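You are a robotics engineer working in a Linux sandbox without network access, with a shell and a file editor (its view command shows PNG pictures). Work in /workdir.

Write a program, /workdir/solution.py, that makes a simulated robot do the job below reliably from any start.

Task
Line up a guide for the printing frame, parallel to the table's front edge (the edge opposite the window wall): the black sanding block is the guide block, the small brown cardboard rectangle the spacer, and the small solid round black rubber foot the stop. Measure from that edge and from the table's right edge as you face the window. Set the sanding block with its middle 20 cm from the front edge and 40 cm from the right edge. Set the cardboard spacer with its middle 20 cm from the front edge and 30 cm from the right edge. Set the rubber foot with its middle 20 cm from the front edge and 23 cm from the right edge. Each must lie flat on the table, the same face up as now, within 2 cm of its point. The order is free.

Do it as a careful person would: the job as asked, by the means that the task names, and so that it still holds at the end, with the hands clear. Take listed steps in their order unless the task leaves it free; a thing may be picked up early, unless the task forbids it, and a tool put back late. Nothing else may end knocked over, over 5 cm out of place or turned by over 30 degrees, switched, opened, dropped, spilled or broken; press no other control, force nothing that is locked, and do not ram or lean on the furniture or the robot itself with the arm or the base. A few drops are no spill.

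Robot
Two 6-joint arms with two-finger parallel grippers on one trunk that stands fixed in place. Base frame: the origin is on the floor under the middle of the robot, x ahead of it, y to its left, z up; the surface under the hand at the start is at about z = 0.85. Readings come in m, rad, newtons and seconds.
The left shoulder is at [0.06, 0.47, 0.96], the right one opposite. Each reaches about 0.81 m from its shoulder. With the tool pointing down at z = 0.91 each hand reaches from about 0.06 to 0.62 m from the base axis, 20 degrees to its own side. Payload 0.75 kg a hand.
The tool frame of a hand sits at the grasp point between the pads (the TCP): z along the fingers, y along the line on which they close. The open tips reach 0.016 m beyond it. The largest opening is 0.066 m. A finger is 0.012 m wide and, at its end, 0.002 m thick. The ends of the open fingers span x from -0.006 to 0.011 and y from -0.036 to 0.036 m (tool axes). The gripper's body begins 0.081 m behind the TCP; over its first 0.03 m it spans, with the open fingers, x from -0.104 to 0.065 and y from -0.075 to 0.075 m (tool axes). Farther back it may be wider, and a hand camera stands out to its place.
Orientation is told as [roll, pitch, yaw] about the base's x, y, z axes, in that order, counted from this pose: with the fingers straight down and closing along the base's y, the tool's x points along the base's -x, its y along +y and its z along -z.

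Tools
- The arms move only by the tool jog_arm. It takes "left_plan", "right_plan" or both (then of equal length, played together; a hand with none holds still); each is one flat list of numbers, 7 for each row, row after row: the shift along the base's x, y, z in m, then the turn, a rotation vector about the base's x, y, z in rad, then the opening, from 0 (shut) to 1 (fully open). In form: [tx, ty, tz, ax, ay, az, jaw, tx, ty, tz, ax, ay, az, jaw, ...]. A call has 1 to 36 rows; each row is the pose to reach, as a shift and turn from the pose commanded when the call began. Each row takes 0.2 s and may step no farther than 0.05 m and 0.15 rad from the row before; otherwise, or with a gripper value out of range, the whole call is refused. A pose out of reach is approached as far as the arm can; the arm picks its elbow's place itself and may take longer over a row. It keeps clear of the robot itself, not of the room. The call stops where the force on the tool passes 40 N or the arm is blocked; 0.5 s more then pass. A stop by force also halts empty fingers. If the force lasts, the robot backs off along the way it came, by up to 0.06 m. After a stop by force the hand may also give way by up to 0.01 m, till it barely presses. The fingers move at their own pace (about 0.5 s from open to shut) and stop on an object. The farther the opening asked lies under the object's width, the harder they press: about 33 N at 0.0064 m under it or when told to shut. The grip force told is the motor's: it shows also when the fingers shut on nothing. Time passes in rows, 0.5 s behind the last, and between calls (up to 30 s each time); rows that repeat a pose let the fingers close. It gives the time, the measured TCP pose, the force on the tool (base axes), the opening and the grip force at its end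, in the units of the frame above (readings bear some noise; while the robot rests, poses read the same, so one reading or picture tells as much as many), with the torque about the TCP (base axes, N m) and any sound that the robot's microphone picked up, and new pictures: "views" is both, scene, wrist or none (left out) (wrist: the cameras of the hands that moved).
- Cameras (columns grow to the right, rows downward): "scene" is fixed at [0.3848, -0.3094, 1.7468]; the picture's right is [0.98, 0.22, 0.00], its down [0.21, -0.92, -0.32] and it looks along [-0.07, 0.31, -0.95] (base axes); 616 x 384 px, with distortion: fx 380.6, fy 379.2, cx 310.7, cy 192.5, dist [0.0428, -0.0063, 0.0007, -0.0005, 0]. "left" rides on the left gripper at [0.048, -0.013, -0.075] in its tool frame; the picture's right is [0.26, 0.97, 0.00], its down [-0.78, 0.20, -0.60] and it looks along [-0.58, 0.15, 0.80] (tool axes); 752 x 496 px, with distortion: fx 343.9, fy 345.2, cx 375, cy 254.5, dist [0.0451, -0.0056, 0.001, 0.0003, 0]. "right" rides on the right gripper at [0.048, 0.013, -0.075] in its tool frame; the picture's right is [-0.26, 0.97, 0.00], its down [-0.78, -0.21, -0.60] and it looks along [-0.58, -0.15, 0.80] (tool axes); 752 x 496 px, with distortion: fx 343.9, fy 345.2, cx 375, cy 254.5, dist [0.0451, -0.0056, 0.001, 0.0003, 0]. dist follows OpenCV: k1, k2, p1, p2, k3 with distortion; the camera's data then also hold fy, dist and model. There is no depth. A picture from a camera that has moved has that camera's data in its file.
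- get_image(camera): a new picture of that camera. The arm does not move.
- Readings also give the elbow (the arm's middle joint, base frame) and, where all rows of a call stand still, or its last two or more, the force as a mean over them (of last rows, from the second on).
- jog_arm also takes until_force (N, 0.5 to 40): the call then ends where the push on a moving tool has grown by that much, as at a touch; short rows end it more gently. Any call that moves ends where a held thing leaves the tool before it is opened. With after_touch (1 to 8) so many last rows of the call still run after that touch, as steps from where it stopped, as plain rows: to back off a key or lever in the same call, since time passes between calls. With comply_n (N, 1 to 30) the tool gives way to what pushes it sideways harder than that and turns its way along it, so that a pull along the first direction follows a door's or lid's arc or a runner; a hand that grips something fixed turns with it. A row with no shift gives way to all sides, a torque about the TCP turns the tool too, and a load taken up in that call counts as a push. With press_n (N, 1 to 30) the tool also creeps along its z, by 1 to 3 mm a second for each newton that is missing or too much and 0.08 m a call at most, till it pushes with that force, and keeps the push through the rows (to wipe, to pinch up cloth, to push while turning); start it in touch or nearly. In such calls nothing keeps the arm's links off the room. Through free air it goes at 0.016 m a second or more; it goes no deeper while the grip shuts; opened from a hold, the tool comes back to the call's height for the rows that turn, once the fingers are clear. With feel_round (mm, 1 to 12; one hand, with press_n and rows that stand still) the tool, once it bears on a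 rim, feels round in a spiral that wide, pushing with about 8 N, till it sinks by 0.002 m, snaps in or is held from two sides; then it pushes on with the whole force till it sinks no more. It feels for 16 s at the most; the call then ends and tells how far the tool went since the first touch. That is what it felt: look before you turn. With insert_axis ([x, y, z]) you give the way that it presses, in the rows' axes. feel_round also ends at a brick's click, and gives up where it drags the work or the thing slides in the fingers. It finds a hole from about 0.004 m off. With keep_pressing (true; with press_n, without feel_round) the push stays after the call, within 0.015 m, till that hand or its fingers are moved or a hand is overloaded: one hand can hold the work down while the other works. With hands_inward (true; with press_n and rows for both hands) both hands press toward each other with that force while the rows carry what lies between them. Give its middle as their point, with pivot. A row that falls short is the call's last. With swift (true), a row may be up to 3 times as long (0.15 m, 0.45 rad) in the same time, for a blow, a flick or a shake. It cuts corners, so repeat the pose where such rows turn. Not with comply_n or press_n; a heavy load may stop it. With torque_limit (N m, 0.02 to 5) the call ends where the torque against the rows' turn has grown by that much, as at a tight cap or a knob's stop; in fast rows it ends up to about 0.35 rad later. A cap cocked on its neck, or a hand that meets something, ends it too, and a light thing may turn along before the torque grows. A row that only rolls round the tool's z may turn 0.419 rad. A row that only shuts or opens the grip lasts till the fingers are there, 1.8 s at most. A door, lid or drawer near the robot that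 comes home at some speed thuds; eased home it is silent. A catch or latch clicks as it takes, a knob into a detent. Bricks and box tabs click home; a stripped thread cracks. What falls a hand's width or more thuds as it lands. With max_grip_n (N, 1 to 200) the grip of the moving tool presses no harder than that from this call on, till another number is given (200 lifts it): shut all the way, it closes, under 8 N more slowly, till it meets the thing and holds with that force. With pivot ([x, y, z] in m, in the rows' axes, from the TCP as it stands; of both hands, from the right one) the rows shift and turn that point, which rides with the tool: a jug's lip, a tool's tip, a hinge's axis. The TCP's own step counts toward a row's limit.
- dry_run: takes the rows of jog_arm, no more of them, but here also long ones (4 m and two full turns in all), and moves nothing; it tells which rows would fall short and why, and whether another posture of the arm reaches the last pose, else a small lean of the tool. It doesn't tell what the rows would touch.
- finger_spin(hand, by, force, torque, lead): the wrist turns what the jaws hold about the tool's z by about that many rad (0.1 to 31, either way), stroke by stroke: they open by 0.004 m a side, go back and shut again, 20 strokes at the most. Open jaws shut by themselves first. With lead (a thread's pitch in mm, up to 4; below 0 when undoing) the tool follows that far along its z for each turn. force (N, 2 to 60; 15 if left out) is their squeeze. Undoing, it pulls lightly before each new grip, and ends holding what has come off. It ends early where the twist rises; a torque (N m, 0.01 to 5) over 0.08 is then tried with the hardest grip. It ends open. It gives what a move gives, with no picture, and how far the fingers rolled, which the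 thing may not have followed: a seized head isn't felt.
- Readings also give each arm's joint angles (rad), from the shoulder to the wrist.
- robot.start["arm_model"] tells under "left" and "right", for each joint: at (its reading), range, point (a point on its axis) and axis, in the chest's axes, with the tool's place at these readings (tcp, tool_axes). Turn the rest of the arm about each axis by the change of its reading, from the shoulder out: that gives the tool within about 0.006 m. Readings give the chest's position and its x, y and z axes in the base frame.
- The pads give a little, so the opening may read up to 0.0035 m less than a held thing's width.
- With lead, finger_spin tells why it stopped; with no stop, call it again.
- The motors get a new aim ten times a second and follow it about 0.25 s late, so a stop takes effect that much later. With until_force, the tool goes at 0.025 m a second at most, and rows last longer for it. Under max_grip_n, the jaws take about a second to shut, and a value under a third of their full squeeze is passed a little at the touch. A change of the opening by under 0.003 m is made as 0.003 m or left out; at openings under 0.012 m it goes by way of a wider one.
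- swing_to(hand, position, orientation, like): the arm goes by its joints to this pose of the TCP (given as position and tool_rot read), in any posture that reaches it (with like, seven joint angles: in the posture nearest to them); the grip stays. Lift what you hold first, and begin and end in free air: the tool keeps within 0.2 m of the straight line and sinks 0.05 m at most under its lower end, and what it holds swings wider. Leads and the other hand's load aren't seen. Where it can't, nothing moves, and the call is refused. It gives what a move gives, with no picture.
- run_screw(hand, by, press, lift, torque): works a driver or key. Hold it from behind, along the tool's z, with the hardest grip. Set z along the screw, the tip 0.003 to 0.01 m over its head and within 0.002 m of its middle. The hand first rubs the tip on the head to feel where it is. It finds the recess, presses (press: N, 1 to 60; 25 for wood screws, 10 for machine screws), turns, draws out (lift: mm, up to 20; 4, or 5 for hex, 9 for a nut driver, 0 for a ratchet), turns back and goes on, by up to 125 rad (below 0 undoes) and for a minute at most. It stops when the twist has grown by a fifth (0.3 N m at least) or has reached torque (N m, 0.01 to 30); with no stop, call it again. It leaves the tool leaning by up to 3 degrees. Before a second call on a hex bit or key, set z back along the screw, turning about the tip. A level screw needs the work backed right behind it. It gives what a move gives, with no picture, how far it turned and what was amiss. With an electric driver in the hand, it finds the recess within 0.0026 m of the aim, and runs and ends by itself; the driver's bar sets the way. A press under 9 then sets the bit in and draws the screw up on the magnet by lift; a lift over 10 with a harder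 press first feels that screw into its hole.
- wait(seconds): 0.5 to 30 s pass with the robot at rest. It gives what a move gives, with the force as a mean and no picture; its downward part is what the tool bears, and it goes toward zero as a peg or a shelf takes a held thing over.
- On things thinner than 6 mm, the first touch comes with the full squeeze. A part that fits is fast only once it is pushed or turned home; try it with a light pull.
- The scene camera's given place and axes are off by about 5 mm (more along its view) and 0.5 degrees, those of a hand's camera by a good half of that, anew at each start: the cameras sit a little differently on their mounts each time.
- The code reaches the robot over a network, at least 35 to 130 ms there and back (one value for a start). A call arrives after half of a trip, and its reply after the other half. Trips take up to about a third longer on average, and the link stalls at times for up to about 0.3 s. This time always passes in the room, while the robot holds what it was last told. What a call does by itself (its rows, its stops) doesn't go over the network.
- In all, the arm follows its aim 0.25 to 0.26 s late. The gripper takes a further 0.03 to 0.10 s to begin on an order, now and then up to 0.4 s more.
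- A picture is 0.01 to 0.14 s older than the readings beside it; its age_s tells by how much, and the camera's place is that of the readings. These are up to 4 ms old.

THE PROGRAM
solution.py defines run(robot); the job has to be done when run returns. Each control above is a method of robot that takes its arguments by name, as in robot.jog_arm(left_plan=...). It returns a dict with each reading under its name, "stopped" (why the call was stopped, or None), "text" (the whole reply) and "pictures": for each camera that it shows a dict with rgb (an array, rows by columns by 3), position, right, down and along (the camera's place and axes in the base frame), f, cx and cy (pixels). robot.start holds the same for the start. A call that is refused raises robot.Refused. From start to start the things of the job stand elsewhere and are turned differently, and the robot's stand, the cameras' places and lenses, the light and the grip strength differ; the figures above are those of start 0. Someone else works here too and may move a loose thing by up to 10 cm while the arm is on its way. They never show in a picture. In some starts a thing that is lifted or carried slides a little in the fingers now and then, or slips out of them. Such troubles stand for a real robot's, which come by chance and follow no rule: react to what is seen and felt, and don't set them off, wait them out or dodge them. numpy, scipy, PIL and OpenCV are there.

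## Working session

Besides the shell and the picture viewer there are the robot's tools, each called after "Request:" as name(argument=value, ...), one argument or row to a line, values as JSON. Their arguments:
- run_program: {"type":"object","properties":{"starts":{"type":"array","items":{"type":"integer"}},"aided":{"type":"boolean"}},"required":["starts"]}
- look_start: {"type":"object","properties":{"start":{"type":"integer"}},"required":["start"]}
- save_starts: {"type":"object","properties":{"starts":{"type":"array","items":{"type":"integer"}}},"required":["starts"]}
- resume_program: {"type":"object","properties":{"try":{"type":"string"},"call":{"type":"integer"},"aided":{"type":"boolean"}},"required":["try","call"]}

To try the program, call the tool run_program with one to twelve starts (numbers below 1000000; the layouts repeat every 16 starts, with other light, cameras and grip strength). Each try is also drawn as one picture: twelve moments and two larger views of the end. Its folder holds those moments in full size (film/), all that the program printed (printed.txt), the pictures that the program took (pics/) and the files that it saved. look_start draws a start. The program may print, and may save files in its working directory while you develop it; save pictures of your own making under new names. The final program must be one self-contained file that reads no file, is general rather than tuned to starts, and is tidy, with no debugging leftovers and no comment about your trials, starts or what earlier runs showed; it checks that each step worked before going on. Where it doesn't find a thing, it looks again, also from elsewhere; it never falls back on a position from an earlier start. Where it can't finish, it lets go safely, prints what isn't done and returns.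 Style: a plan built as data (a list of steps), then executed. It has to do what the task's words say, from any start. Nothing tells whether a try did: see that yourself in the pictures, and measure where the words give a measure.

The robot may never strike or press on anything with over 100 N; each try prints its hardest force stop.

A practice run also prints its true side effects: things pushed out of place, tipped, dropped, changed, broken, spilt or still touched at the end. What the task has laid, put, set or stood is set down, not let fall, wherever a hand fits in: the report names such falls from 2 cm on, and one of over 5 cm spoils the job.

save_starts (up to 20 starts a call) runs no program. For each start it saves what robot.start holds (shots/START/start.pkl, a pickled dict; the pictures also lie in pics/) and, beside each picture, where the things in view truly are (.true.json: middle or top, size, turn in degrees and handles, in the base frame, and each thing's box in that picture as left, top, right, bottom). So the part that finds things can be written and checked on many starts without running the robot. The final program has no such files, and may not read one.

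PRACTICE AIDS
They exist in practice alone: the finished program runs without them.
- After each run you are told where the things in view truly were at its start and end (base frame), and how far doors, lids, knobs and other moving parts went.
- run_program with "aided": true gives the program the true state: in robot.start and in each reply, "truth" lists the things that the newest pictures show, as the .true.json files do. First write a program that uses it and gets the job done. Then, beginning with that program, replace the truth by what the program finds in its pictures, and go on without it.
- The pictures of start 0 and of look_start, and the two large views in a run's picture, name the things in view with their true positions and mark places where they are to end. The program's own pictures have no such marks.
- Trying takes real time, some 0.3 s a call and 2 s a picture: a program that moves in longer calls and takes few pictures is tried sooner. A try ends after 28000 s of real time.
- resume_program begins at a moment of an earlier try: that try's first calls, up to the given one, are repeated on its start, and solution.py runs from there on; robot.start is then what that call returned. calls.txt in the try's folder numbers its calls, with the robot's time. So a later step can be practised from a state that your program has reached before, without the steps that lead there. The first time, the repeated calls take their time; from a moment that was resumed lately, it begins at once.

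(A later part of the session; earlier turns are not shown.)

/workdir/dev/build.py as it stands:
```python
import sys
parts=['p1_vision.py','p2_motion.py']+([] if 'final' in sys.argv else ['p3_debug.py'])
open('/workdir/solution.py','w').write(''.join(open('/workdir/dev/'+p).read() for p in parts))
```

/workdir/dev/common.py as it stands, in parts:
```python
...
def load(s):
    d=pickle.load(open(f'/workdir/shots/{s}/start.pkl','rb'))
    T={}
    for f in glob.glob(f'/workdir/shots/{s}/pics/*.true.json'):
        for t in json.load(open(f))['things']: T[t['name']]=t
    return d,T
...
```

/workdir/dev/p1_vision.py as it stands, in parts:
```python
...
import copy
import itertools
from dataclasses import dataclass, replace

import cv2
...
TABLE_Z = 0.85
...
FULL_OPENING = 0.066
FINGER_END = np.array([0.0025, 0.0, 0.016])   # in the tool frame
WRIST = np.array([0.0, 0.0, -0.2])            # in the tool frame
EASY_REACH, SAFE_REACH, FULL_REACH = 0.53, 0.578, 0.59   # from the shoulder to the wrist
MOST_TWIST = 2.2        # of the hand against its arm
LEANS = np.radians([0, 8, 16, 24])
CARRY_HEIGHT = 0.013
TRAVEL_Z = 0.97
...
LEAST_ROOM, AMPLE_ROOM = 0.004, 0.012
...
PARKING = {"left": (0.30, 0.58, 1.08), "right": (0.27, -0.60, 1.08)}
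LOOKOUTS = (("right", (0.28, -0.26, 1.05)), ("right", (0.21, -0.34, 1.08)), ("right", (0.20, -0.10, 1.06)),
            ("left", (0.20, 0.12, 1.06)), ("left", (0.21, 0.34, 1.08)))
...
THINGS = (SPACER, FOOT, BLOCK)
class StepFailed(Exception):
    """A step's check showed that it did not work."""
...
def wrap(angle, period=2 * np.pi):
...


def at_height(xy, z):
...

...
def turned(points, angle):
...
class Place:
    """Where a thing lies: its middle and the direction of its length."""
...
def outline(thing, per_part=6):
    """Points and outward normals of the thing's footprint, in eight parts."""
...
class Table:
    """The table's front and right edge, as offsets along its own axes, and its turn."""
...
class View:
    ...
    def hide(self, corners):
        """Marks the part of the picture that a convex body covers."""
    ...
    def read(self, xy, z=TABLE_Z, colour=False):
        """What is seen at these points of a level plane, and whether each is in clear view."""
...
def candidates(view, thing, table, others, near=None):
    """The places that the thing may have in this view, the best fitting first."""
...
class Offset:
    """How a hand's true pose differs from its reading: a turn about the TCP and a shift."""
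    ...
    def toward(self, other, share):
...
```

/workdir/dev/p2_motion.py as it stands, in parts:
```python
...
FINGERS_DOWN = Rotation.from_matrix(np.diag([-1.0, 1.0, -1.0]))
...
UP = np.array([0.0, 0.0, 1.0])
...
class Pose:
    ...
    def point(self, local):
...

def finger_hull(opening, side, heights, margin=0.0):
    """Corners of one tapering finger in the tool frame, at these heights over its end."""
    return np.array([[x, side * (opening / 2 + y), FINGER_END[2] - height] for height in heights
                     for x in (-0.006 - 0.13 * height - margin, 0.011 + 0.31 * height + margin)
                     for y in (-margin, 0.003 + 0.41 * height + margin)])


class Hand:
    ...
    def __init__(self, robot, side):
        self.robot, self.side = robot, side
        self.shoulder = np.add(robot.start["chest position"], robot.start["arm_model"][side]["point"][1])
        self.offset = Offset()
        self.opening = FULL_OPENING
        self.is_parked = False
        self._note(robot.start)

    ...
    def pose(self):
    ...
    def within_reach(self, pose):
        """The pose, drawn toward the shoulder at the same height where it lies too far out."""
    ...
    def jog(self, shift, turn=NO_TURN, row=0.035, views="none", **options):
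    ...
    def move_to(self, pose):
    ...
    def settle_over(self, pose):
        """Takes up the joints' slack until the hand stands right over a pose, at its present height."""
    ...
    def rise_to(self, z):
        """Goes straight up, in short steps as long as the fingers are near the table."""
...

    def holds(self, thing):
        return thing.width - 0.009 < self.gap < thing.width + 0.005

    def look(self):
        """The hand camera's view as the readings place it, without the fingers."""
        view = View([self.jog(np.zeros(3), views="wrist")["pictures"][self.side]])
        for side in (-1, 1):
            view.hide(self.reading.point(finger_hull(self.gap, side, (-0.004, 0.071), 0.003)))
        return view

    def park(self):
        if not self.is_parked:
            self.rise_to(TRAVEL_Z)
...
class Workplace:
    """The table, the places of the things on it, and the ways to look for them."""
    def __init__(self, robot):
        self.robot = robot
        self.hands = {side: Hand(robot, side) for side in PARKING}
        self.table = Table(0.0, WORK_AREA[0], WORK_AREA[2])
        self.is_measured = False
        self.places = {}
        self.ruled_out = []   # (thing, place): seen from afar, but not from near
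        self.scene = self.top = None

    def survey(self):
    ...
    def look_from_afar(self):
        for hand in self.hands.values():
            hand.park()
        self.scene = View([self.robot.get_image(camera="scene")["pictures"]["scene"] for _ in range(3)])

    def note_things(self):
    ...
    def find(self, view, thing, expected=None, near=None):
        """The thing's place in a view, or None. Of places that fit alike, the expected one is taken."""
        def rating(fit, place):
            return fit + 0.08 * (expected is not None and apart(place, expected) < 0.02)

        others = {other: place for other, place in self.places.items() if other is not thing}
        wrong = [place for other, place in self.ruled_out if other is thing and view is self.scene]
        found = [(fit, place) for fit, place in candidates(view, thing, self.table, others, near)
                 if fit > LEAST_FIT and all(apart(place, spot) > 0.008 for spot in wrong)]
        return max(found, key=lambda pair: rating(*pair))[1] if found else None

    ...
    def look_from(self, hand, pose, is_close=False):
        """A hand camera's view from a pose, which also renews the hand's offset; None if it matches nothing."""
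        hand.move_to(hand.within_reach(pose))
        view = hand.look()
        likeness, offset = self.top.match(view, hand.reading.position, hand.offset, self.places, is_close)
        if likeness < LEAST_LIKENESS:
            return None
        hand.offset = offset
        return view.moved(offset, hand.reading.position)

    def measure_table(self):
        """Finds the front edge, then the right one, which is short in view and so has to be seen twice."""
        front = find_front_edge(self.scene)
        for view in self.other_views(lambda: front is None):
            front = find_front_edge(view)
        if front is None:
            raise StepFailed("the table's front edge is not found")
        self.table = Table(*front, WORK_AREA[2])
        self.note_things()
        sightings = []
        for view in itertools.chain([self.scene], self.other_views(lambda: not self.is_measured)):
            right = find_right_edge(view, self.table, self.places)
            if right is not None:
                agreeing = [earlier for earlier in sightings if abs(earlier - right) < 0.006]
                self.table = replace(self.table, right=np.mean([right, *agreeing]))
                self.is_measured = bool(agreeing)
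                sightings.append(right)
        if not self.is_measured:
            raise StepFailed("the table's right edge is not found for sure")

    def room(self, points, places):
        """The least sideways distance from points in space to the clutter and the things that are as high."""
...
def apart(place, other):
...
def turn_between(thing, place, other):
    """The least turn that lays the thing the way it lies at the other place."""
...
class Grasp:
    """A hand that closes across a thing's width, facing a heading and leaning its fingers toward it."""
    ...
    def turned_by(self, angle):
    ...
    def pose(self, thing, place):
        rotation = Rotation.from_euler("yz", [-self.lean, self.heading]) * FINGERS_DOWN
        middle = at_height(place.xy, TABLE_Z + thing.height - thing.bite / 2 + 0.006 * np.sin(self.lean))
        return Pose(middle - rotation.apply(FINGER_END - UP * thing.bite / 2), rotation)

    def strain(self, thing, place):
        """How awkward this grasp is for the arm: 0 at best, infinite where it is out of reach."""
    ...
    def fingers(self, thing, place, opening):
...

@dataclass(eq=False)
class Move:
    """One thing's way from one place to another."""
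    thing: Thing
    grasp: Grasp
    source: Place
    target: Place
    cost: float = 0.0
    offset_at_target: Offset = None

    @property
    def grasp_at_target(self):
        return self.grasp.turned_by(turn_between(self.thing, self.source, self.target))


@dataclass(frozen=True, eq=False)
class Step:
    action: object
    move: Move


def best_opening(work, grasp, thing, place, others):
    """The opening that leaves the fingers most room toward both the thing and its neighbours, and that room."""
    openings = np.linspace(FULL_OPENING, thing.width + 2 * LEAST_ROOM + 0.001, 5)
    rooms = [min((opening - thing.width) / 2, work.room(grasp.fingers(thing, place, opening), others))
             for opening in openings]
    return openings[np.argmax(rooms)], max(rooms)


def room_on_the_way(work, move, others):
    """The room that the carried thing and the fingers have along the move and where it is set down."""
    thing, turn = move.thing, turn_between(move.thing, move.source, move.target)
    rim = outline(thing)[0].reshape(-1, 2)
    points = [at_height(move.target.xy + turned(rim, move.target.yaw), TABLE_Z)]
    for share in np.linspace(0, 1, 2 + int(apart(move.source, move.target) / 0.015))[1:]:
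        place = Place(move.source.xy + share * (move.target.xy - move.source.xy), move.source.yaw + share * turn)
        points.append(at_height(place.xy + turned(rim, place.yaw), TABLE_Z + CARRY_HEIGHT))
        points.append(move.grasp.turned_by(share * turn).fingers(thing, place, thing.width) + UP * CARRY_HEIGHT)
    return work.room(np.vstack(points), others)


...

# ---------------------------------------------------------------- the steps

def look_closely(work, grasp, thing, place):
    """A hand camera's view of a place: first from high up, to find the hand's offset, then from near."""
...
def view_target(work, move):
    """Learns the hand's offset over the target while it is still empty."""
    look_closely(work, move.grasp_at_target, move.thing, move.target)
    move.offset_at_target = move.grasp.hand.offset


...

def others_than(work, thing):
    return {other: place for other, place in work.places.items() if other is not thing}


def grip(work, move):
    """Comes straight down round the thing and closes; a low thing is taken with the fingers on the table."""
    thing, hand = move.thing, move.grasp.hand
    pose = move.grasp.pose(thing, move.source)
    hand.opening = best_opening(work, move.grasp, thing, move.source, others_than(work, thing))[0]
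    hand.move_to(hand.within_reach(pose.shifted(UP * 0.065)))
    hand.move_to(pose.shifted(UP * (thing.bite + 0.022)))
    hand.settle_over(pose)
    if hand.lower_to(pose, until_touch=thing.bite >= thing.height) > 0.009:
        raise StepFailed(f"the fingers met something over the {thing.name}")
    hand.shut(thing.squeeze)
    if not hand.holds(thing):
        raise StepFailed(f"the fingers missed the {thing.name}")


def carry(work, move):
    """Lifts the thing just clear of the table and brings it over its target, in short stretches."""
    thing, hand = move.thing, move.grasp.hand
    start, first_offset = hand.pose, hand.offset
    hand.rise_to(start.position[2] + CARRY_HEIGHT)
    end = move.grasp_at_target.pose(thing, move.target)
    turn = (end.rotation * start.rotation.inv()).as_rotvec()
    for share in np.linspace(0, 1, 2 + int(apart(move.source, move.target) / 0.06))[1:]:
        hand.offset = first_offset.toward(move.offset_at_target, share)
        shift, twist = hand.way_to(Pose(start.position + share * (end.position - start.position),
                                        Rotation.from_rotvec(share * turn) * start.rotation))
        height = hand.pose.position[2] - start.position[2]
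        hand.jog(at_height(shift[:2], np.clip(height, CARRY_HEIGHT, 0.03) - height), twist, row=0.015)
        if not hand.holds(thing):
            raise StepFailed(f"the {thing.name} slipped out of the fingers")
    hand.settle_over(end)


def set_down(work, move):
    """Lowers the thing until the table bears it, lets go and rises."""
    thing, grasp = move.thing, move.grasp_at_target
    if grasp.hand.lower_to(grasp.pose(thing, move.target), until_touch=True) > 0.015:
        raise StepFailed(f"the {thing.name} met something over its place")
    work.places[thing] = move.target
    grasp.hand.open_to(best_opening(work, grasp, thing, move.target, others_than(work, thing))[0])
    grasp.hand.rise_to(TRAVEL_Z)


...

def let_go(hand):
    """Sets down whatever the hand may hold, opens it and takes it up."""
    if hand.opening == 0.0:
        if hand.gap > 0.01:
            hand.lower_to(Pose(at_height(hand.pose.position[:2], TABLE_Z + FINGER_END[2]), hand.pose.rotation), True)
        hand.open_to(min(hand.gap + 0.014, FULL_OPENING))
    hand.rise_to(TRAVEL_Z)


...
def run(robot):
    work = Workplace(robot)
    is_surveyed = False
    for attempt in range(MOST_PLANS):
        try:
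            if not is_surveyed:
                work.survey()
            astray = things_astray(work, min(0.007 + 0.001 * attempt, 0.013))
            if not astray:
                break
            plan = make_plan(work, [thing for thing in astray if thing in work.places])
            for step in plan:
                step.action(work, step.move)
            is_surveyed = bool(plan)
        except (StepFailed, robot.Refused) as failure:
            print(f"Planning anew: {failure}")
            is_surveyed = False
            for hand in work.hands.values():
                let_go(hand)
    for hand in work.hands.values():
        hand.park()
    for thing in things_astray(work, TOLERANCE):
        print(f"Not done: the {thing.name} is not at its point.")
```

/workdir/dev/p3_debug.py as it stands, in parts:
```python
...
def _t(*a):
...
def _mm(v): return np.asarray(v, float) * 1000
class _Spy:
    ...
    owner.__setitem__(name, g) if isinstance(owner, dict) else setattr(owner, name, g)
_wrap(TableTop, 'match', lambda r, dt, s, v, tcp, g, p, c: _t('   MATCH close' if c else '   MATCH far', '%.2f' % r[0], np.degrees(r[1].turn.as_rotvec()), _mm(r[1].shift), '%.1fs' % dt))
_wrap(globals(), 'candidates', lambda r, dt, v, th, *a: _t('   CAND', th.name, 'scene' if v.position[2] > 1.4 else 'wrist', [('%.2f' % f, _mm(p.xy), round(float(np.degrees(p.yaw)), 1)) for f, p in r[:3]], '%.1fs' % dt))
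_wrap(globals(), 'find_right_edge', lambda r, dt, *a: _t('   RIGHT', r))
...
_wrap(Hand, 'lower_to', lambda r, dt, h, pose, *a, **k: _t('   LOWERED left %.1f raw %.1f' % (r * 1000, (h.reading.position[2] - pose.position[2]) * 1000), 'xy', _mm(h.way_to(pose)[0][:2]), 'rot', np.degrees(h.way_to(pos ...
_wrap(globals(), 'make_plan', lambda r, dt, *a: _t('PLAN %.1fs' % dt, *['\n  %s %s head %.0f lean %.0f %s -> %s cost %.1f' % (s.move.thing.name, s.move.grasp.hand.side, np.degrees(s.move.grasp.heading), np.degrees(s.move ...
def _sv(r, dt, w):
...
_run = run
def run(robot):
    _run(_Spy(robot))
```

```bash
cd /workdir; awk '/STEP check sanding/{c=1} c' runs/009_start5/trace.txt | sed 's/array//g' | grep -vE "CAND (card|rubb)" | cut -c1-170 | sed -n '1,72p'; cat dev/t1.py
```

```text
STEP check sanding block
    88 t 125.6 l cmd [-99.3 544.4 118.6] [12.5 10.9 89.9] -> p [ 300.8  576.9 1108.2] [ 2.1 -2.3 -0.2] F [ -9.2  -4.9 -10.5] gap 65.7 gf 0.1  
      truth ('sandin', ([396.,  32., 870.]), -90.0, 0) ('cardbo', ([278.,  19., 852.]), -90.0, 0) ('rubber', ([ 396., -132.,  856.]), 110.0, 0)
   CAND sanding block scene [('0.83', ([413.,  45.]), -94.0), ('0.72', ([372. ,  47.5]), 83.7), ('0.64', ([439.5,  73.5]), 3.4)] 0.7s
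SURVEY ('cardbo', ([-120.1,   84.2]), 1.3) ('rubber', ([-2.5,  2.2]), 0.0) ('sandin', ([-2.4, -0.3]), -3.9)
STEP view_target cardboard spacer
    92 t 131.9 r cmd [  13.1  558.8 -101.8] [  1.  -13.9   2.2] -> p [283.7 -42.3 998.4] [ -0.2 -16.4   2.3] F [ -6.3 -18.8  -6.1] gap 66.0 gf 0.0  
    93 t 132.9 r cmd [0. 0. 0.] [0. 0. 0.] -> p [283.7 -42.1 998.6] [ -0.2 -16.5   2.3] F [ -5.9 -16.9  -6. ] gap 66.0 gf 0.0  
      truth ('sandin', ([396.,  32., 870.]), -90.0, 0) ('cardbo', ([278.,  19., 852.]), -90.0, 0) ('rubber', ([ 396., -132.,  856.]), 110.0, 0)
   MATCH far 0.82 [-0.3 -0.4 -2.5] [19.5  1.5  2.3] 1.3s
    94 t 135.4 r cmd [  9.7   6.2 -43.1] [0.5 0.9 0.1] -> p [292.2 -32.6 959.3] [  0.6 -16.3   2.3] F [0.9 3.4 7.1] gap 66.0 gf 0.1  
    95 t 136.4 r cmd [0. 0. 0.] [0. 0. 0.] -> p [292.3 -32.8 958.8] [  0.6 -16.3   2.3] F [-0.2  2.4  5.7] gap 66.0 gf 0.1  
      truth ('sandin', ([396.,  32., 870.]), -90.0, 0) ('cardbo', ([278.,  19., 852.]), -90.0, 0) ('rubber', ([ 396., -132.,  856.]), 110.0, 0)
   MATCH close 0.75 [-0.3 -0.6 -2.7] [20.   1.5  2.3] 0.2s
STEP aim cardboard spacer
    96 t 138.2 r cmd [-87.4  59.4  41.2] [-0.4  0.9  1.4] -> p [207.1  22.2 993.6] [ -0.3 -15.1   3.7] F [ -4.  -22.1  -6.1] gap 66.0 gf 0.1  
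    97 t 139.2 r cmd [0. 0. 0.] [0. 0. 0.] -> p [206.9  22.6 993.6] [ -0.3 -15.1   3.7] F [ -3.5 -21.   -6. ] gap 66.0 gf 0.1  
      truth ('sandin', ([396.,  32., 870.]), -90.0, 0) ('cardbo', ([278.,  19., 852.]), -90.0, 0) ('rubber', ([ 396., -132.,  856.]), 110.0, 0)
   MATCH far 0.78 [-0.8 -0.7 -2.6] [20.  3.  2.] 1.0s
    98 t 141.4 r cmd [  5.8   2.6 -37.8] [ 1.1 -0.2  0.1] -> p [209.9  27.5 960.9] [  1.3 -15.2   3.7] F [0.9 3.8 6.2] gap 66.0 gf 0.0  
    99 t 142.4 r cmd [0. 0. 0.] [0. 0. 0.] -> p [210.   27.4 960.4] [  1.3 -15.2   3.7] F [-0.2  3.3  6.7] gap 66.0 gf 0.1  
      truth ('sandin', ([396.,  32., 870.]), -90.0, 0) ('cardbo', ([278.,  19., 852.]), -90.0, 0) ('rubber', ([ 396., -132.,  856.]), 110.0, 0)
   MATCH close 0.80 [-0.6 -1.8 -2.7] [17.8  2.5  1.2] 0.1s
STEP grip cardboard spacer
   100 t 144.5 r cmd [ 66.3  -0.9 -28.8] [-0.6  0.9 -0.8] -> p [276.6  24.5 927.4] [  0.2 -14.1   2.9] F [ -8.5 -20.8  -2.5] gap 66.0 gf 0.0  
   101 t 145.7 r cmd [ -0.3   2.  -34.8] [ 0.5 -0.1  0.3] -> p [277.4  28.7 897. ] [  1.5 -14.5   2.9] F [0.9 5.  6.5] gap 66.0 gf 0.2  
   102 t 146.7 r cmd [-1.1 -2.2  0. ] [-0.8  0.2 -0.1] -> p [276.6  26.6 895.6] [  1.  -14.2   2.8] F [-0.3 -1.8  1.7] gap 66.0 gf 0.1  
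   103 t 147.7 r cmd [ -0.2  -0.1 -11.6] [-0.2 -0.   0.1] -> p [276.7  25.9 885.9] [  0.3 -14.3   2.9] F [1.9 3.7 5.6] gap 66.0 gf 0.1  
   104 t 148.7 r cmd [-0.3  0.4 -7.7] [0.3 0.1 0.2] -> p [276.2  27.3 878.1] [  0.4 -14.3   3.2] F [2.2 3.4 5.4] gap 66.0 gf 0.0  
   105 t 149.7 r cmd [ 0.1 -0.6 -4.6] [ 0.2  0.1 -0.1] -> p [275.2  26.2 870.7] [  0.7 -14.3   3.1] F [3.2 6.2 5. ] gap 66.0 gf 0.0  
   106 t 150.7 r cmd [ 0.8  0.2 -3. ] [ 0.   0.1 -0. ] -> p [275.7  27.1 869.8] [  0.9 -14.4   3.1] F [0.3 3.3 5. ] gap 66.0 gf 0.1  
   107 t 151.7 r cmd [ 0.4 -0.4 -3. ] [-0.1  0.1 -0.1] -> p [275.6  27.2 869. ] [  0.9 -14.4   3.1] F [ 1.5  7.7 11. ] gap 66.0 gf 0.1  
   108 t 152.7 r cmd [0. 0. 6.] [0. 0. 0.] -> p [275.5  27.  869. ] [  0.9 -14.4   3.2] F [-2.8 -5.4  2.1] gap 65.7 gf 0.0  
   LOWERED left 2.4 raw 1.2 xy [ 0.8 -0.5] rot [-0.2  0.1 -0.2]
   109 t 155.9 r cmd [0. 0. 0.] [0. 0. 0.] -> p [275.1  25.6 868.9] [  0.3 -14.1   3.2] F [ -4.6 -13.3   0.5] gap 37.5 gf 9.2  
STEP carry cardboard spacer
   110 t 157.0 r cmd [ 0.  0. 13.] [-0.  0. -0.] -> p [274.1  23.2 872.7] [ -0.8 -13.6   3.4] F [ -4.9 -14.7  -4.5] gap 37.5 gf 9.1  
   111 t 158.0 r cmd [1.  2.4 9.2] [ 1.1 -0.4  0.1] -> p [274.5  24.  874.2] [ -0.5 -13.4   3.4] F [-1.6 -5.6 -6.5] gap 37.5 gf 8.9  
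   112 t 158.9 r cmd [0.6 1.6 7.7] [ 0.8 -0.6 -0. ] -> p [276.1  25.7 876.4] [  0.  -13.8   3.4] F [ 3.7 10.8 -4.4] gap 37.5 gf 9.2  
   113 t 159.9 r cmd [-1.  -0.1  5.5] [ 0.3 -0.3 -0.1] -> p [276.6  25.8 881.9] [  0.2 -14.4   3.3] F [ 4.   8.4 -5.3] gap 37.5 gf 9.4  
   114 t 161.6 r cmd [ 37.8 -31.    0. ] [ 0.1 -0.4 -0.4] -> p [312.9  -0.7 886. ] [  1.  -14.6   2.5] F [ 9.1 23.  -1. ] gap 37.5 gf 9.4  
   115 t 163.2 r cmd [ 40.8 -35.3   0. ] [-0.6 -0.8 -0.2] -> p [352.4 -36.6 886.3] [  0.5 -15.3   2.5] F [10.9 20.5 -1.6] gap 37.5 gf 8.7  
STEP set_down cardboard spacer
   116 t 164.2 r cmd [ 0.9  0.4 -8.3] [-0.2 -0.1 -0.1] -> p [353.3 -35.9 884.3] [  1.1 -15.6   2.6] F [ 7.9 16.7 -0.1] gap 37.5 gf 9.6  
   117 t 165.2 r cmd [ 0.3 -0.1 -7.5] [-0.6  0.1 -0.2] -> p [354.1 -36.2 884.5] [  1.  -15.8   2.4] F [-4.5 -8.1 -1.4] gap 37.5 gf 9.6  
   118 t 166.2 r cmd [-0.3  0.1 -7.6] [-0.5  0.3 -0.1] -> p [355.6 -36.2 884.2] [  1.1 -16.2   1.9] F [-1.6 -3.4  4.1] gap 37.5 gf 8.6  
   119 t 167.2 r cmd [-1.3  0.1 -7.5] [-0.6  0.5  0.3] -> p [355.2 -36.9 876.7] [  0.5 -15.8   2.3] F [-2.7 -4.4  4.5] gap 37.5 gf 9.6  
   120 t 168.2 r cmd [-1.   0.6 -4.5] [-0.2  0.3  0.1] -> p [354.8 -36.  872.3] [  0.3 -15.7   2.5] F [-3.2 -5.7  2.9] gap 37.5 gf 9.0  
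   121 t 169.2 r cmd [-0.8 -0.  -3. ] [-0.   0.2 -0. ] -> p [354.7 -35.5 871.3] [  0.4 -15.7   2.4] F [1.9 1.9 7.1] gap 37.5 gf 9.4  
   122 t 170.2 r cmd [-0.7 -0.4 -3. ] [-0.1  0.2  0. ] -> p [353.9 -35.3 869.2] [  0.4 -15.4   2.4] F [-4.1 -8.3  5. ] gap 37.5 gf 9.2  
   123 t 171.2 r cmd [-0.1 -0.5 -3. ] [-0.1 -0.   0. ] -> p [354.  -35.2 869.1] [  0.4 -15.4   2.3] F [ 3.6  5.6 13.1] gap 37.2 gf 9.2  
   124 t 172.2 r cmd [-0.2 -0.6 -3. ] [-0.1 -0.   0.1] -> p [354.  -35.2 869. ] [  0.6 -15.5   2.4] F [ 5.3  9.2 16.8] gap 37.2 gf 8.6  
   125 t 173.2 r cmd [0. 0. 6.] [0. 0. 0.] -> p [353.9 -35.3 869.1] [  0.6 -15.5   2.4] F [0.8 0.7 6.9] gap 37.5 gf 9.0  
   LOWERED left 3.6 raw 1.3 xy [-0.2 -0.7] rot [-0.3  0.1 -0. ]
   126 t 174.4 r cmd [0. 0. 0.] [0. 0. 0.] -> p [354.1 -37.1 869.4] [  0.2 -15.5   2.8] F [ 4.7  7.  11.7] gap 46.5 gf 0.2  
   127 t 175.5 r cmd [ 0.  0. 15.] [ 0. -0. -0.] -> p [351.  -40.7 870.5] [ -1.  -14.4   2.9] F [ -6.7 -11.8  -3.4] gap 47.4 gf 0.1  
   128 t 176.5 r cmd [ 3.1  3.6 15. ] [ 1.2 -1.1  0.3] -> p [353.2 -37.2 877.2] [ -0.7 -14.6   3.2] F [ 0.9 -0.5 -4. ] gap 47.4 gf 0.1  
   129 t 177.5 r cmd [ 0.9  0.1 15. ] [ 0.9 -0.9 -0.2] -> p [354.7 -37.  886.8] [ -0.2 -15.4   2.9] F [-0.2 -1.2 -8.6] gap 47.4 gf 0.2  
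   130 t 178.5 r cmd [-0.6 -0.1 15. ] [ 0.4 -0.2  0. ] -> p [355.2 -37.  902.6] [  0.  -15.7   2.6] F [ 0.1 -1.7 -8.9] gap 47.4 gf 0.2  
   131 t 180.1 r cmd [-1.1 -0.1 65.1] [0.2 0.2 0.3] -> p [355.  -33.3 966.9] [  0.6 -15.7   3. ] F [-1.5 -1.9 -8.9] gap 47.4 gf 0.0  
STEP check cardboard spacer
   132 t 184.4 r cmd [ -85.  -566.7  113.1] [-1.  15.7 -3. ] -> p [ 268.5 -596.8 1104.7] [ 2.8 -1.4 -0.5] F [ -7.4   6.9 -10.3] gap 66.0 gf 0.1  
      truth ('sandin', ([401.,  32., 870.]), -84.0, 0) ('cardbo', ([356., -42., 852.]), -90.0, 0) ('rubber', ([ 396., -132.,  856.]), 110.0, 0)
   CAND sanding block scene [('0.80', ([415.5,  42. ]), -83.4), ('0.66', ([370.5,  52. ]), 83.2), ('0.62', ([448.5,  18.5]), 2.9)] 0.7s
SURVEY ('cardbo', ([-41.1,  21.7]), 1.3) ('rubber', ([-2.5,  2.2]), 0.0) ('sandin', ([ 0.1, -3.3]), 6.7)
STEP view_target cardboard spacer
   136 t 190.2 r cmd [  77.6  540.8 -101.4] [-2.4 -6.   2.8] -> p [ 348.4  -60.6 1000.1] [-0.7 -6.9  2.7] F [-12.7 -18.3  -6.8] gap 66.0 gf 0.2  
   137 t 191.3 r cmd [0. 0. 0.] [0. 0. 0.] -> p [ 348.4  -60.3 1000.2] [-0.7 -6.9  2.7] F [-10.7 -18.6  -7.1] gap 66.0 gf 0.0  
      truth ('sandin', ([401.,  32., 870.]), -84.0, 0) ('cardbo', ([356., -42., 852.]), -90.0, 0) ('rubber', ([ 396., -132.,  856.]), 110.0, 0)
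   MATCH far 0.90 [-0.6  0.3 -2.4] [20.9  2.8  3.2] 1.4s
   138 t 193.9 r cmd [ -1.3   2.9 -46.4] [ 1.3 -1.3 -0.4] -> p [347.3 -55.6 955.9] [ 0.5 -8.5  2.1] F [4.8 4.4 6.6] gap 66.0 gf 0.2  
   139 t 194.9 r cmd [0. 0. 0.] [0. 0. 0.] -> p [347.2 -55.6 955.4] [ 0.4 -8.5  2.1] F [3.4 4.6 4.7] gap 66.0 gf 0.1  
import sys,time; sys.path.insert(0,'/workdir/dev')
from common import *
from p1_vision import *
import p1_vision as V
np.set_printoptions(precision=1,suppress=True,linewidth=200)
for s,f in dataset():
    t0=time.time()
    p,T,L=read(f); v=View([p]); c=T['work table']['centre']; fx=c[0]-0.665; ry=c[1]-0.766
    yaw,front=find_front_edge(v); tb=Table(yaw,front,-1.0); places={}; out=''
    for th in (SPACER,BLOCK,FOOT):
        pts=grid(*WORK_AREA); allowed=(tb.inside_by(pts)>0)&~covered(v,pts,places,0.008)
        fits=sorted([refined(v,th,q) for q in rough_places(v,th,pts,allowed)],key=lambda a:-a[0])
        tc=np.array(T[th.name]['centre'][:2])
        good=[a for a in fits if np.linalg.norm(a[1].xy-tc)<0.03]
        places[th]=good[0][1]
        bad=[a for a in fits if np.linalg.norm(a[1].xy-good[0][1].xy)>0.012]
        col,un=face_of(v,th,places[th])
        out+=" | %.2f/%.2f%s c%.2f,%.2f u%.2f"%(good[0][0],bad[0][0] if bad else -9,"*" if bad and looks_like(v,th,bad[0][1]) else " ",col.mean(),col[0]-col[2],un)
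    right=find_right_edge(v,tb,places); tb=Table(yaw,front,right)
    e=[(turned(places[th].xy,-yaw)-(front,right)-(np.array(T[th.name]['centre'][:2])-(fx,ry)))*1000 for th in places]
    print('%2d yaw %.1f'%(s,np.degrees(yaw)),out,*e,'%.0f %.0f'%(np.degrees(wrap(places[SPACER].yaw-yaw,np.pi)),np.degrees(wrap(places[BLOCK].yaw-yaw-np.pi/2,np.pi))),'%.1fs'%(time.time()-t0))
```

```bash
cd /workdir/dev; python - <<'E'
s=open('p1_vision.py').read()
s=s.replace("import itertools\n","import itertools\nfrom collections import Counter\n")
s=s.replace("EASY_REACH, SAFE_REACH, FULL_REACH = 0.53, 0.578, 0.59 ","EASY_REACH, SAFE_REACH = 0.53, 0.578 ").replace("CARRY_HEIGHT = 0.013","CARRY_HEIGHT = 0.011")
s=s.replace('''LOOKOUTS = (''','''MOUNT_CHECKS = {"left": ((0.35, 0.13, 1.01), (1.0, -1.6)), "right": ((0.35, -0.13, 1.01), (-1.0, 1.6))}   # place, headings
LOOKOUTS = (''')
open('p1_vision.py','w').write(s)

s=open('p2_motion.py').read()
s=s.replace("for x in (-0.006 - 0.13 * height - margin, 0.011 + 0.31 * height + margin)","for x in FINGER_END[0] + np.array([-1, 1]) * (0.0085 + 0.31 * height + margin)")
s=s.replace("""        self.offset = Offset()
        self.opening = FULL_OPENING
""","""        self.offset = Offset()
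        self.mount_error = None   # of its camera, in the tool frame
        self.opening = FULL_OPENING
""")
s=s.replace("""            view.hide(self.reading.point(finger_hull(self.gap, side, (-0.004, 0.071), 0.003)))
        return view
""","""            view.hide(self.reading.point(finger_hull(self.gap, side, (-0.004, 0.071), 0.003)))
        if self.mount_error is not None:
            view.position += self.reading.rotation.apply(self.mount_error)
        return view
""")
s=s.replace("""    def holds(self, thing):""","""    def holds(self, thing):""")
s=s.replace("""        self.ruled_out = []   # (thing, place): seen from afar, but not from near
""","""        self.ruled_out = []         # (thing, place): seen from afar, but not from near
        self.setbacks = Counter()   # failed moves, by their kind
""")
s=s.replace('''    def measure_table(self):''','''    def measure_mount(self, hand):
        """Finds how far the hand's camera sits off its nominal place: that part of the offset turns with the hand."""
        position, headings = MOUNT_CHECKS[hand.side]
        shifts, axes = [], []
        for heading in headings:
            if not self.look_from(hand, Pose(np.array(position), facing(heading))):
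                return
            shifts.append(hand.offset.shift)
            axes.append(hand.pose.rotation.as_matrix())
        sideways = np.linalg.solve((axes[1] - axes[0])[:2, :2], (shifts[1] - shifts[0])[:2])
        hand.mount_error = np.r_[sideways, -np.mean(shifts, 0)[2]]
        hand.offset = replace(hand.offset, shift=shifts[1] - axes[1] @ hand.mount_error)

    def measure_table(self):''')
s=s.replace('''def finger_hull(''','''def facing(heading, lean=0.0):
    """The hand's rotation with its camera looking along a heading and its fingers leaning that way."""
    return Rotation.from_euler("yz", [-lean, heading]) * FINGERS_DOWN


def finger_hull(''')
s=s.replace('''rotation = Rotation.from_euler("yz", [-self.lean, self.heading]) * FINGERS_DOWN''','rotation = facing(self.heading, self.lean)')
a=s.index("@dataclass(eq=False)\nclass Move"); b=s.index("# ---------------------------------------------------------------- the steps")
s=s[:a]+'''@dataclass(eq=False)
class Move:
    """One thing's way from one place to another, straight or round a corner."""
    thing: Thing
    grasp: Grasp
    source: Place
    target: Place
    corners: tuple = ()
    cost: float = 0.0
    offset_at_target: Offset = None

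    @property
    def kind(self):
        return self.thing, self.grasp.hand.side, round(self.grasp.heading / (np.pi / 4)), self.grasp.lean

    @property
    def grasp_at_target(self):
        return self.grasp.turned_by(turn_between(self.thing, self.source, self.target))

    def stations(self, spacing):
        """The share of the way, the grasp and the thing's place at even steps from the source on."""
        points = np.array([self.source.xy, *self.corners, self.target.xy])
        ways = np.r_[0, np.cumsum(np.linalg.norm(np.diff(points, axis=0), axis=1))]
        turn = turn_between(self.thing, self.source, self.target)
        for share in np.linspace(0, 1, 2 + int((ways[-1] + 0.05 * abs(turn)) / spacing))[1:]:
            xy = np.array([np.interp(share * ways[-1], ways, values) for values in points.T])
            yield share, self.grasp.turned_by(share * turn), Place(xy, self.source.yaw + share * turn)


@dataclass(frozen=True, eq=False)
class Step:
    action: object
    move: Move


def other_than(thing, places):
    return {other: place for other, place in places.items() if other is not thing}


def best_opening(work, grasp, thing, place, others):
    """The opening that leaves the fingers most room toward both the thing and its neighbours, and that room."""
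    openings = np.linspace(FULL_OPENING, thing.width + 2 * LEAST_ROOM + 0.001, 5)
    rooms = [min((opening - thing.width) / 2, work.room(grasp.fingers(thing, place, opening), others))
             for opening in openings]
    return openings[np.argmax(rooms)], max(rooms)


def crowding(room):
    """The cost of having only this much room."""
    return 1500 * max(AMPLE_ROOM - room, 0) if room > LEAST_ROOM else np.inf


def cost_of_the_way(work, move, others):
    """The cost of carrying the thing along the move's way and of laying it at its end."""
    thing, rim = move.thing, outline(move.thing)[0].reshape(-1, 2)
    points = [at_height(move.target.xy + turned(rim, move.target.yaw), TABLE_Z)]
    for _, grasp, place in move.stations(0.015):
        if grasp.strain(thing, place) == np.inf:
            return np.inf
        points.append(at_height(place.xy + turned(rim, place.yaw), TABLE_Z + CARRY_HEIGHT))
        points.append(grasp.fingers(thing, place, thing.width) + UP * CARRY_HEIGHT)
    return crowding(work.room(np.vstack(points), others) - 0.002 * bool(move.corners)) + len(move.corners)


def best_move(work, places, thing, target):
    """The cheapest move that brings the thing to a target, or None."""
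    source, others = places[thing], other_than(thing, places)
    turns = np.arange(8) * np.pi / 4 if thing.is_round else np.array([0, np.pi])
    moves = []
    for hand, heading, lean in itertools.product(work.hands.values(), wrap(source.yaw + turns), LEANS):
        move = Move(thing, Grasp(hand, heading, lean), source, target)
        move.cost = max(move.grasp.strain(thing, source), move.grasp_at_target.strain(thing, target))
        if move.cost < np.inf:
            move.cost += (crowding(best_opening(work, move.grasp, thing, source, others)[1])
                          + crowding(best_opening(work, move.grasp_at_target, thing, target, others)[1] + 0.003)
                          + 2 * work.setbacks[move.kind] ** 2)
            moves.append(move)
    best, least = None, np.inf
    ways = [(), ((source.xy[0], target.xy[1]),), ((target.xy[0], source.xy[1]),)]
    for move, corners in itertools.product(sorted(moves, key=lambda move: move.cost), ways):
        if move.cost + len(corners) < least:
            way = replace(move, corners=corners)
            way.cost += cost_of_the_way(work, way, others)
            if way.cost < least:
                best, least = way, way.cost
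    return best


def total_cost(moves):
    """Of orders that cost about the same, the one that leaves the tall things for last is cheaper."""
    return sum(move.cost - 10 * turn * move.thing.height for turn, move in enumerate(moves))


def direct_moves(work, places, things):
    """One move for each of the things to its goal, in the cheapest order, or None."""
    if not things:
        return []
    orders = []
    for thing in things:
        if move := best_move(work, places, thing, work.table.goal(thing)):
            rest = direct_moves(work, {**places, thing: move.target}, things - {thing})
            orders += [] if rest is None else [[move, *rest]]
    return min(orders, key=total_cost, default=None)


def moves_with_a_stop(work, places, things):
    """Moves that begin by laying one thing at a free spot, out of the way or for the other hand; or None."""
    table = work.table
    spots = [table.point(x, y) for x in (0.06, 0.11, 0.16) for y in np.arange(0.08, 0.70, 0.04)]

    def detour(thing, spot):
        goal = table.goal(thing)
        return apart(places[thing], spot) + apart(spot, goal) - apart(places[thing], goal) + (thing not in things)

    def orders():
        stops = [(thing, Place(spot, table.goal(thing).yaw)) for thing in places for spot in spots]
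        for thing, spot in sorted(stops, key=lambda stop: detour(*stop)):
            move = best_move(work, places, thing, spot)
            if move and (rest := direct_moves(work, {**places, thing: spot}, things | {thing})):
                yield [move, *rest]

    return min(itertools.islice(orders(), 4), key=total_cost, default=None)


def make_plan(work, things):
    """The steps that bring these things to their goals, or as many of them as a way is found for."""
    for count in range(len(things), 0, -1):
        for some in map(set, itertools.combinations(things, count)):
            if moves := direct_moves(work, work.places, some) or moves_with_a_stop(work, work.places, some):
                return [Step(action, move) for move in moves
                        for action in (view_target, aim, grip, carry, set_down, check)]
    return []


'''+s[b:]
s=s.replace('''def others_than(work, thing):
    return {other: place for other, place in work.places.items() if other is not thing}


''','').replace("others_than(work, thing)","other_than(thing, work.places)")
s=s.replace("""        others = {other: place for other, place in self.places.items() if other is not thing}
        wrong""","""        wrong""").replace("candidates(view, thing, self.table, others, near)","candidates(view, thing, self.table, other_than(thing, self.places), near)")
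s=s.replace('''    look_closely(work, move.grasp_at_target, move.thing, move.target)
''','''    if move.grasp.hand.mount_error is None:
        work.measure_mount(move.grasp.hand)
    look_closely(work, move.grasp_at_target, move.thing, move.target)
''')
a=s.index("    start, first_offset = hand.pose, hand.offset"); b=s.index("def set_down")
s=s[:a]+'''    first_offset, resting_z = hand.offset, hand.pose.position[2]
    hand.rise_to(resting_z + 0.6 * CARRY_HEIGHT)
    for share, grasp, place in move.stations(0.02):
        hand.offset = first_offset.toward(move.offset_at_target, share)
        hand.move_to(Pose(at_height(grasp.pose(thing, place).position[:2], resting_z + CARRY_HEIGHT),
                          facing(grasp.heading, grasp.lean)))
        if not hand.holds(thing):
            raise StepFailed(f"the {thing.name} slipped out of the fingers")
    hand.settle_over(move.grasp_at_target.pose(thing, move.target))


'''+s[b:]
s=s.replace("until_touch=thing.bite >= thing.height) > 0.009:","until_touch=thing.bite >= thing.height) > 0.011:")
s=s.replace('''        if hand.gap > 0.01:
''','''        hand.jog(np.zeros(3))
        if hand.gap > 0.01:
''')
s=s.replace('''            for step in plan:
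                step.action(work, step.move)
''','''            carry_out(work, plan)
''')
s=s.replace('''def let_go(''','''def carry_out(work, plan):
    for step in plan:
        try:
            step.action(work, step.move)
        except StepFailed:
            work.setbacks[step.move.kind] += 1
            raise


def let_go(''')
open('p2_motion.py','w').write(s)

s=open('p3_debug.py').read()
s=s.replace("cost %.1f' % (s.move.thing.name","cost %.1f c%d' % (s.move.thing.name").replace("s.move.cost) for","s.move.cost, len(s.move.corners)) for")
s=s.replace("'%.1fs' % dt))\n_wrap(globals(), 'candidates'","'at', _mm(tcp), '%.1fs' % dt))\n_wrap(Workplace, 'measure_mount', lambda r, dt, w, h: _t('   MOUNT', h.side, None if h.mount_error is None else _mm(h.mount_error)))\n_wrap(globals(), 'candidates'")
s=s.replace("    _run(_Spy(robot))","""    _run(_Spy(robot))
    w = _S.get('w')
    if w: pickle.dump(dict(table=(w.table.yaw, w.table.front, w.table.right), places={t.name: (p.xy, p.yaw) for t, p in w.places.items()}), open('end.pkl', 'wb'))""")
open('p3_debug.py','w').write(s)
E
python build.py; cat > t5.py <<'E'
# planner on the saved layouts
import sys,time,os; os.chdir('/tmp'); sys.path.insert(0,'/workdir/dev'); sys.path.insert(0,'/workdir')
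from common import *
exec(open('/workdir/dev/p1_vision.py').read()+open('/workdir/dev/p2_motion.py').read())
class Rb: pass
class Top:
    def distance_to_clutter(s,p): return np.ones(len(p))
def world(s):
    d,T=load(s); r=Rb(); r.start=d; w=Workplace(r); c=T['work table']['centre']; w.table=Table(0,c[0]-0.665,c[1]-0.764); w.top=Top()
    w.places={t:Place(np.array(T[t.name]['centre'][:2]),-t.goal_yaw) for t in THINGS}; return w
def show(plan): return ' | '.join('%s %s h%.0f l%.0f c%d %.1f'%(s.move.thing.name.split()[1],s.move.grasp.hand.side[0],np.degrees(s.move.grasp.heading),np.degrees(s.move.grasp.lean),len(s.move.corners),s.move.cost) for s in plan[::6])
if __name__=='__main__':
  for s in range(32,48):
    w=world(s); t=time.time(); p=make_plan(w,THINGS); print(s%16,'%.1fs'%(time.time()-t),show(p))
E
python t5.py
```

```text
0 0.2s foot r h45 l0 c0 0.3 | block l h-90 l24 c0 7.0 | spacer r h0 l24 c0 6.8
1 0.4s spacer l h0 l16 c0 2.8 | foot r h45 l16 c0 2.0 | block l h-90 l0 c0 3.9
2 0.4s spacer r h0 l24 c0 4.1 | foot r h45 l0 c0 0.1 | block l h-90 l0 c0 3.7
3 0.4s spacer r h0 l24 c0 4.2 | foot r h45 l0 c0 0.2 | block l h-90 l0 c0 3.7
4 0.4s spacer r h0 l24 c0 4.2 | foot r h45 l0 c0 0.2 | block l h-90 l0 c0 3.7
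5 0.2s foot r h45 l0 c0 0.1 | block l h-90 l16 c0 5.4 | spacer r h0 l16 c1 7.1
6 0.4s spacer r h0 l24 c0 4.1 | foot r h45 l0 c0 0.2 | block l h-90 l0 c0 3.7
7 0.4s foot r h90 l0 c0 0.7 | spacer r h0 l24 c1 5.2 | block l h-90 l0 c0 3.7
8 0.4s spacer r h0 l24 c0 4.1 | foot r h45 l0 c0 0.2 | block l h-90 l0 c0 3.7
9 0.2s foot r h45 l0 c0 0.2 | block l h-90 l0 c0 3.7 | spacer r h0 l24 c0 7.3
10 0.4s spacer l h0 l16 c0 2.9 | foot r h45 l16 c0 2.1 | block l h-90 l0 c0 3.9
11 0.3s spacer l h0 l24 c0 4.2 | foot r h45 l24 c0 2.8 | block l h-90 l0 c0 4.0
12 0.3s spacer l h0 l24 c0 10.7 | foot r h45 l16 c0 1.8 | block l h-90 l0 c0 3.8
13 0.4s spacer l h0 l16 c0 7.0 | foot r h45 l16 c0 2.0 | block l h-90 l0 c0 3.8
14 0.4s spacer r h0 l24 c0 4.1 | foot r h45 l0 c0 0.2 | block l h-90 l0 c0 3.7
15 0.4s spacer l h0 l24 c0 6.8 | foot r h45 l0 c0 0.3 | block l h-90 l0 c0 3.8
```

```bash
cd /workdir/dev; python - <<'E'
s=open('p2_motion.py').read()
s=s.replace("""            for hand in self.hands.values():
                if hand.side != side:
                    hand.park()
            self.top""","""            self.top""")
s=s.replace("""        hand.move_to(hand.within_reach(pose))
        view = hand.look()
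""","""        for other in self.hands.values():
            if other is not hand:
                other.park()
        hand.move_to(hand.within_reach(pose))
        view = hand.look()
""")
open('p2_motion.py','w').write(s)
E
python build.py
cat > summ.py <<'E'
import sys,glob,re,json,pickle,numpy as np
np.set_printoptions(precision=0,suppress=True,linewidth=200)
E=[]
for d in sorted(glob.glob('/workdir/runs/%s_start*'%sys.argv[1]),key=lambda d:int(d.split('start')[1])):
    T=open(d+'/trace.txt').read().replace('array','').split('\n'); s=int(d.split('start')[1])
    front=0.25 if s%16 in(0,11) else 0.2; right={0:-.36,5:-.36,1:-.26,10:-.26,11:-.26,12:-.26,13:-.26}.get(s%16,-.31)
    tr=[l for l in T if 'truth' in l]; err=''
    sv=[l for l in T if l.startswith('SURVEY')][-1]
    seen={n:np.array(v.split(','),float) for n,v in re.findall(r"'(\w+)', \(\[([^\]]*)\]",sv)}
    if tr:
        P={n:np.array(v.split(','),float) for n,v in re.findall(r"'(\w+)', \(\[([^\]]*)\]",tr[-1])}
        e={n:P[n][:2]-1000*np.array([front+.2,right+y]) for n,y in(('cardbo',.3),('rubber',.23),('sandin',.4)) if n in P}
        err='true '+' '.join(str(v) for v in e.values()); 
        if len(e)==3 and len(seen)==3: E.append([[*e[n],*seen[n]] for n in e])
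    print('%4d'%s,'like %.2f'%min(float(l.split()[2]) for l in T if 'MATCH' in l),'moves',sum('STEP grip' in l for l in T),err,'seen',*seen.values(),'left',np.array([float(l.split()[2]) for l in T if 'LOWERED' in l]),*[l.split()[1][0]+l[l.index('[') if '[' in l else -5:] for l in T if 'MOUNT' in l],
       'Fmax %.0f'%max(float(re.search(r'F \[([^\]]*)\]',l)[1].split()[2]) for l in T if ' F [' in l))
    for l in T:
        if l.startswith('FAILED'): print('       ',l[:150])
if E:
    E=np.array(E); np.set_printoptions(precision=1); print('mean',E.mean(0),'sd',E.std(0),sep='\n')
E
```

```text
(no output)
```

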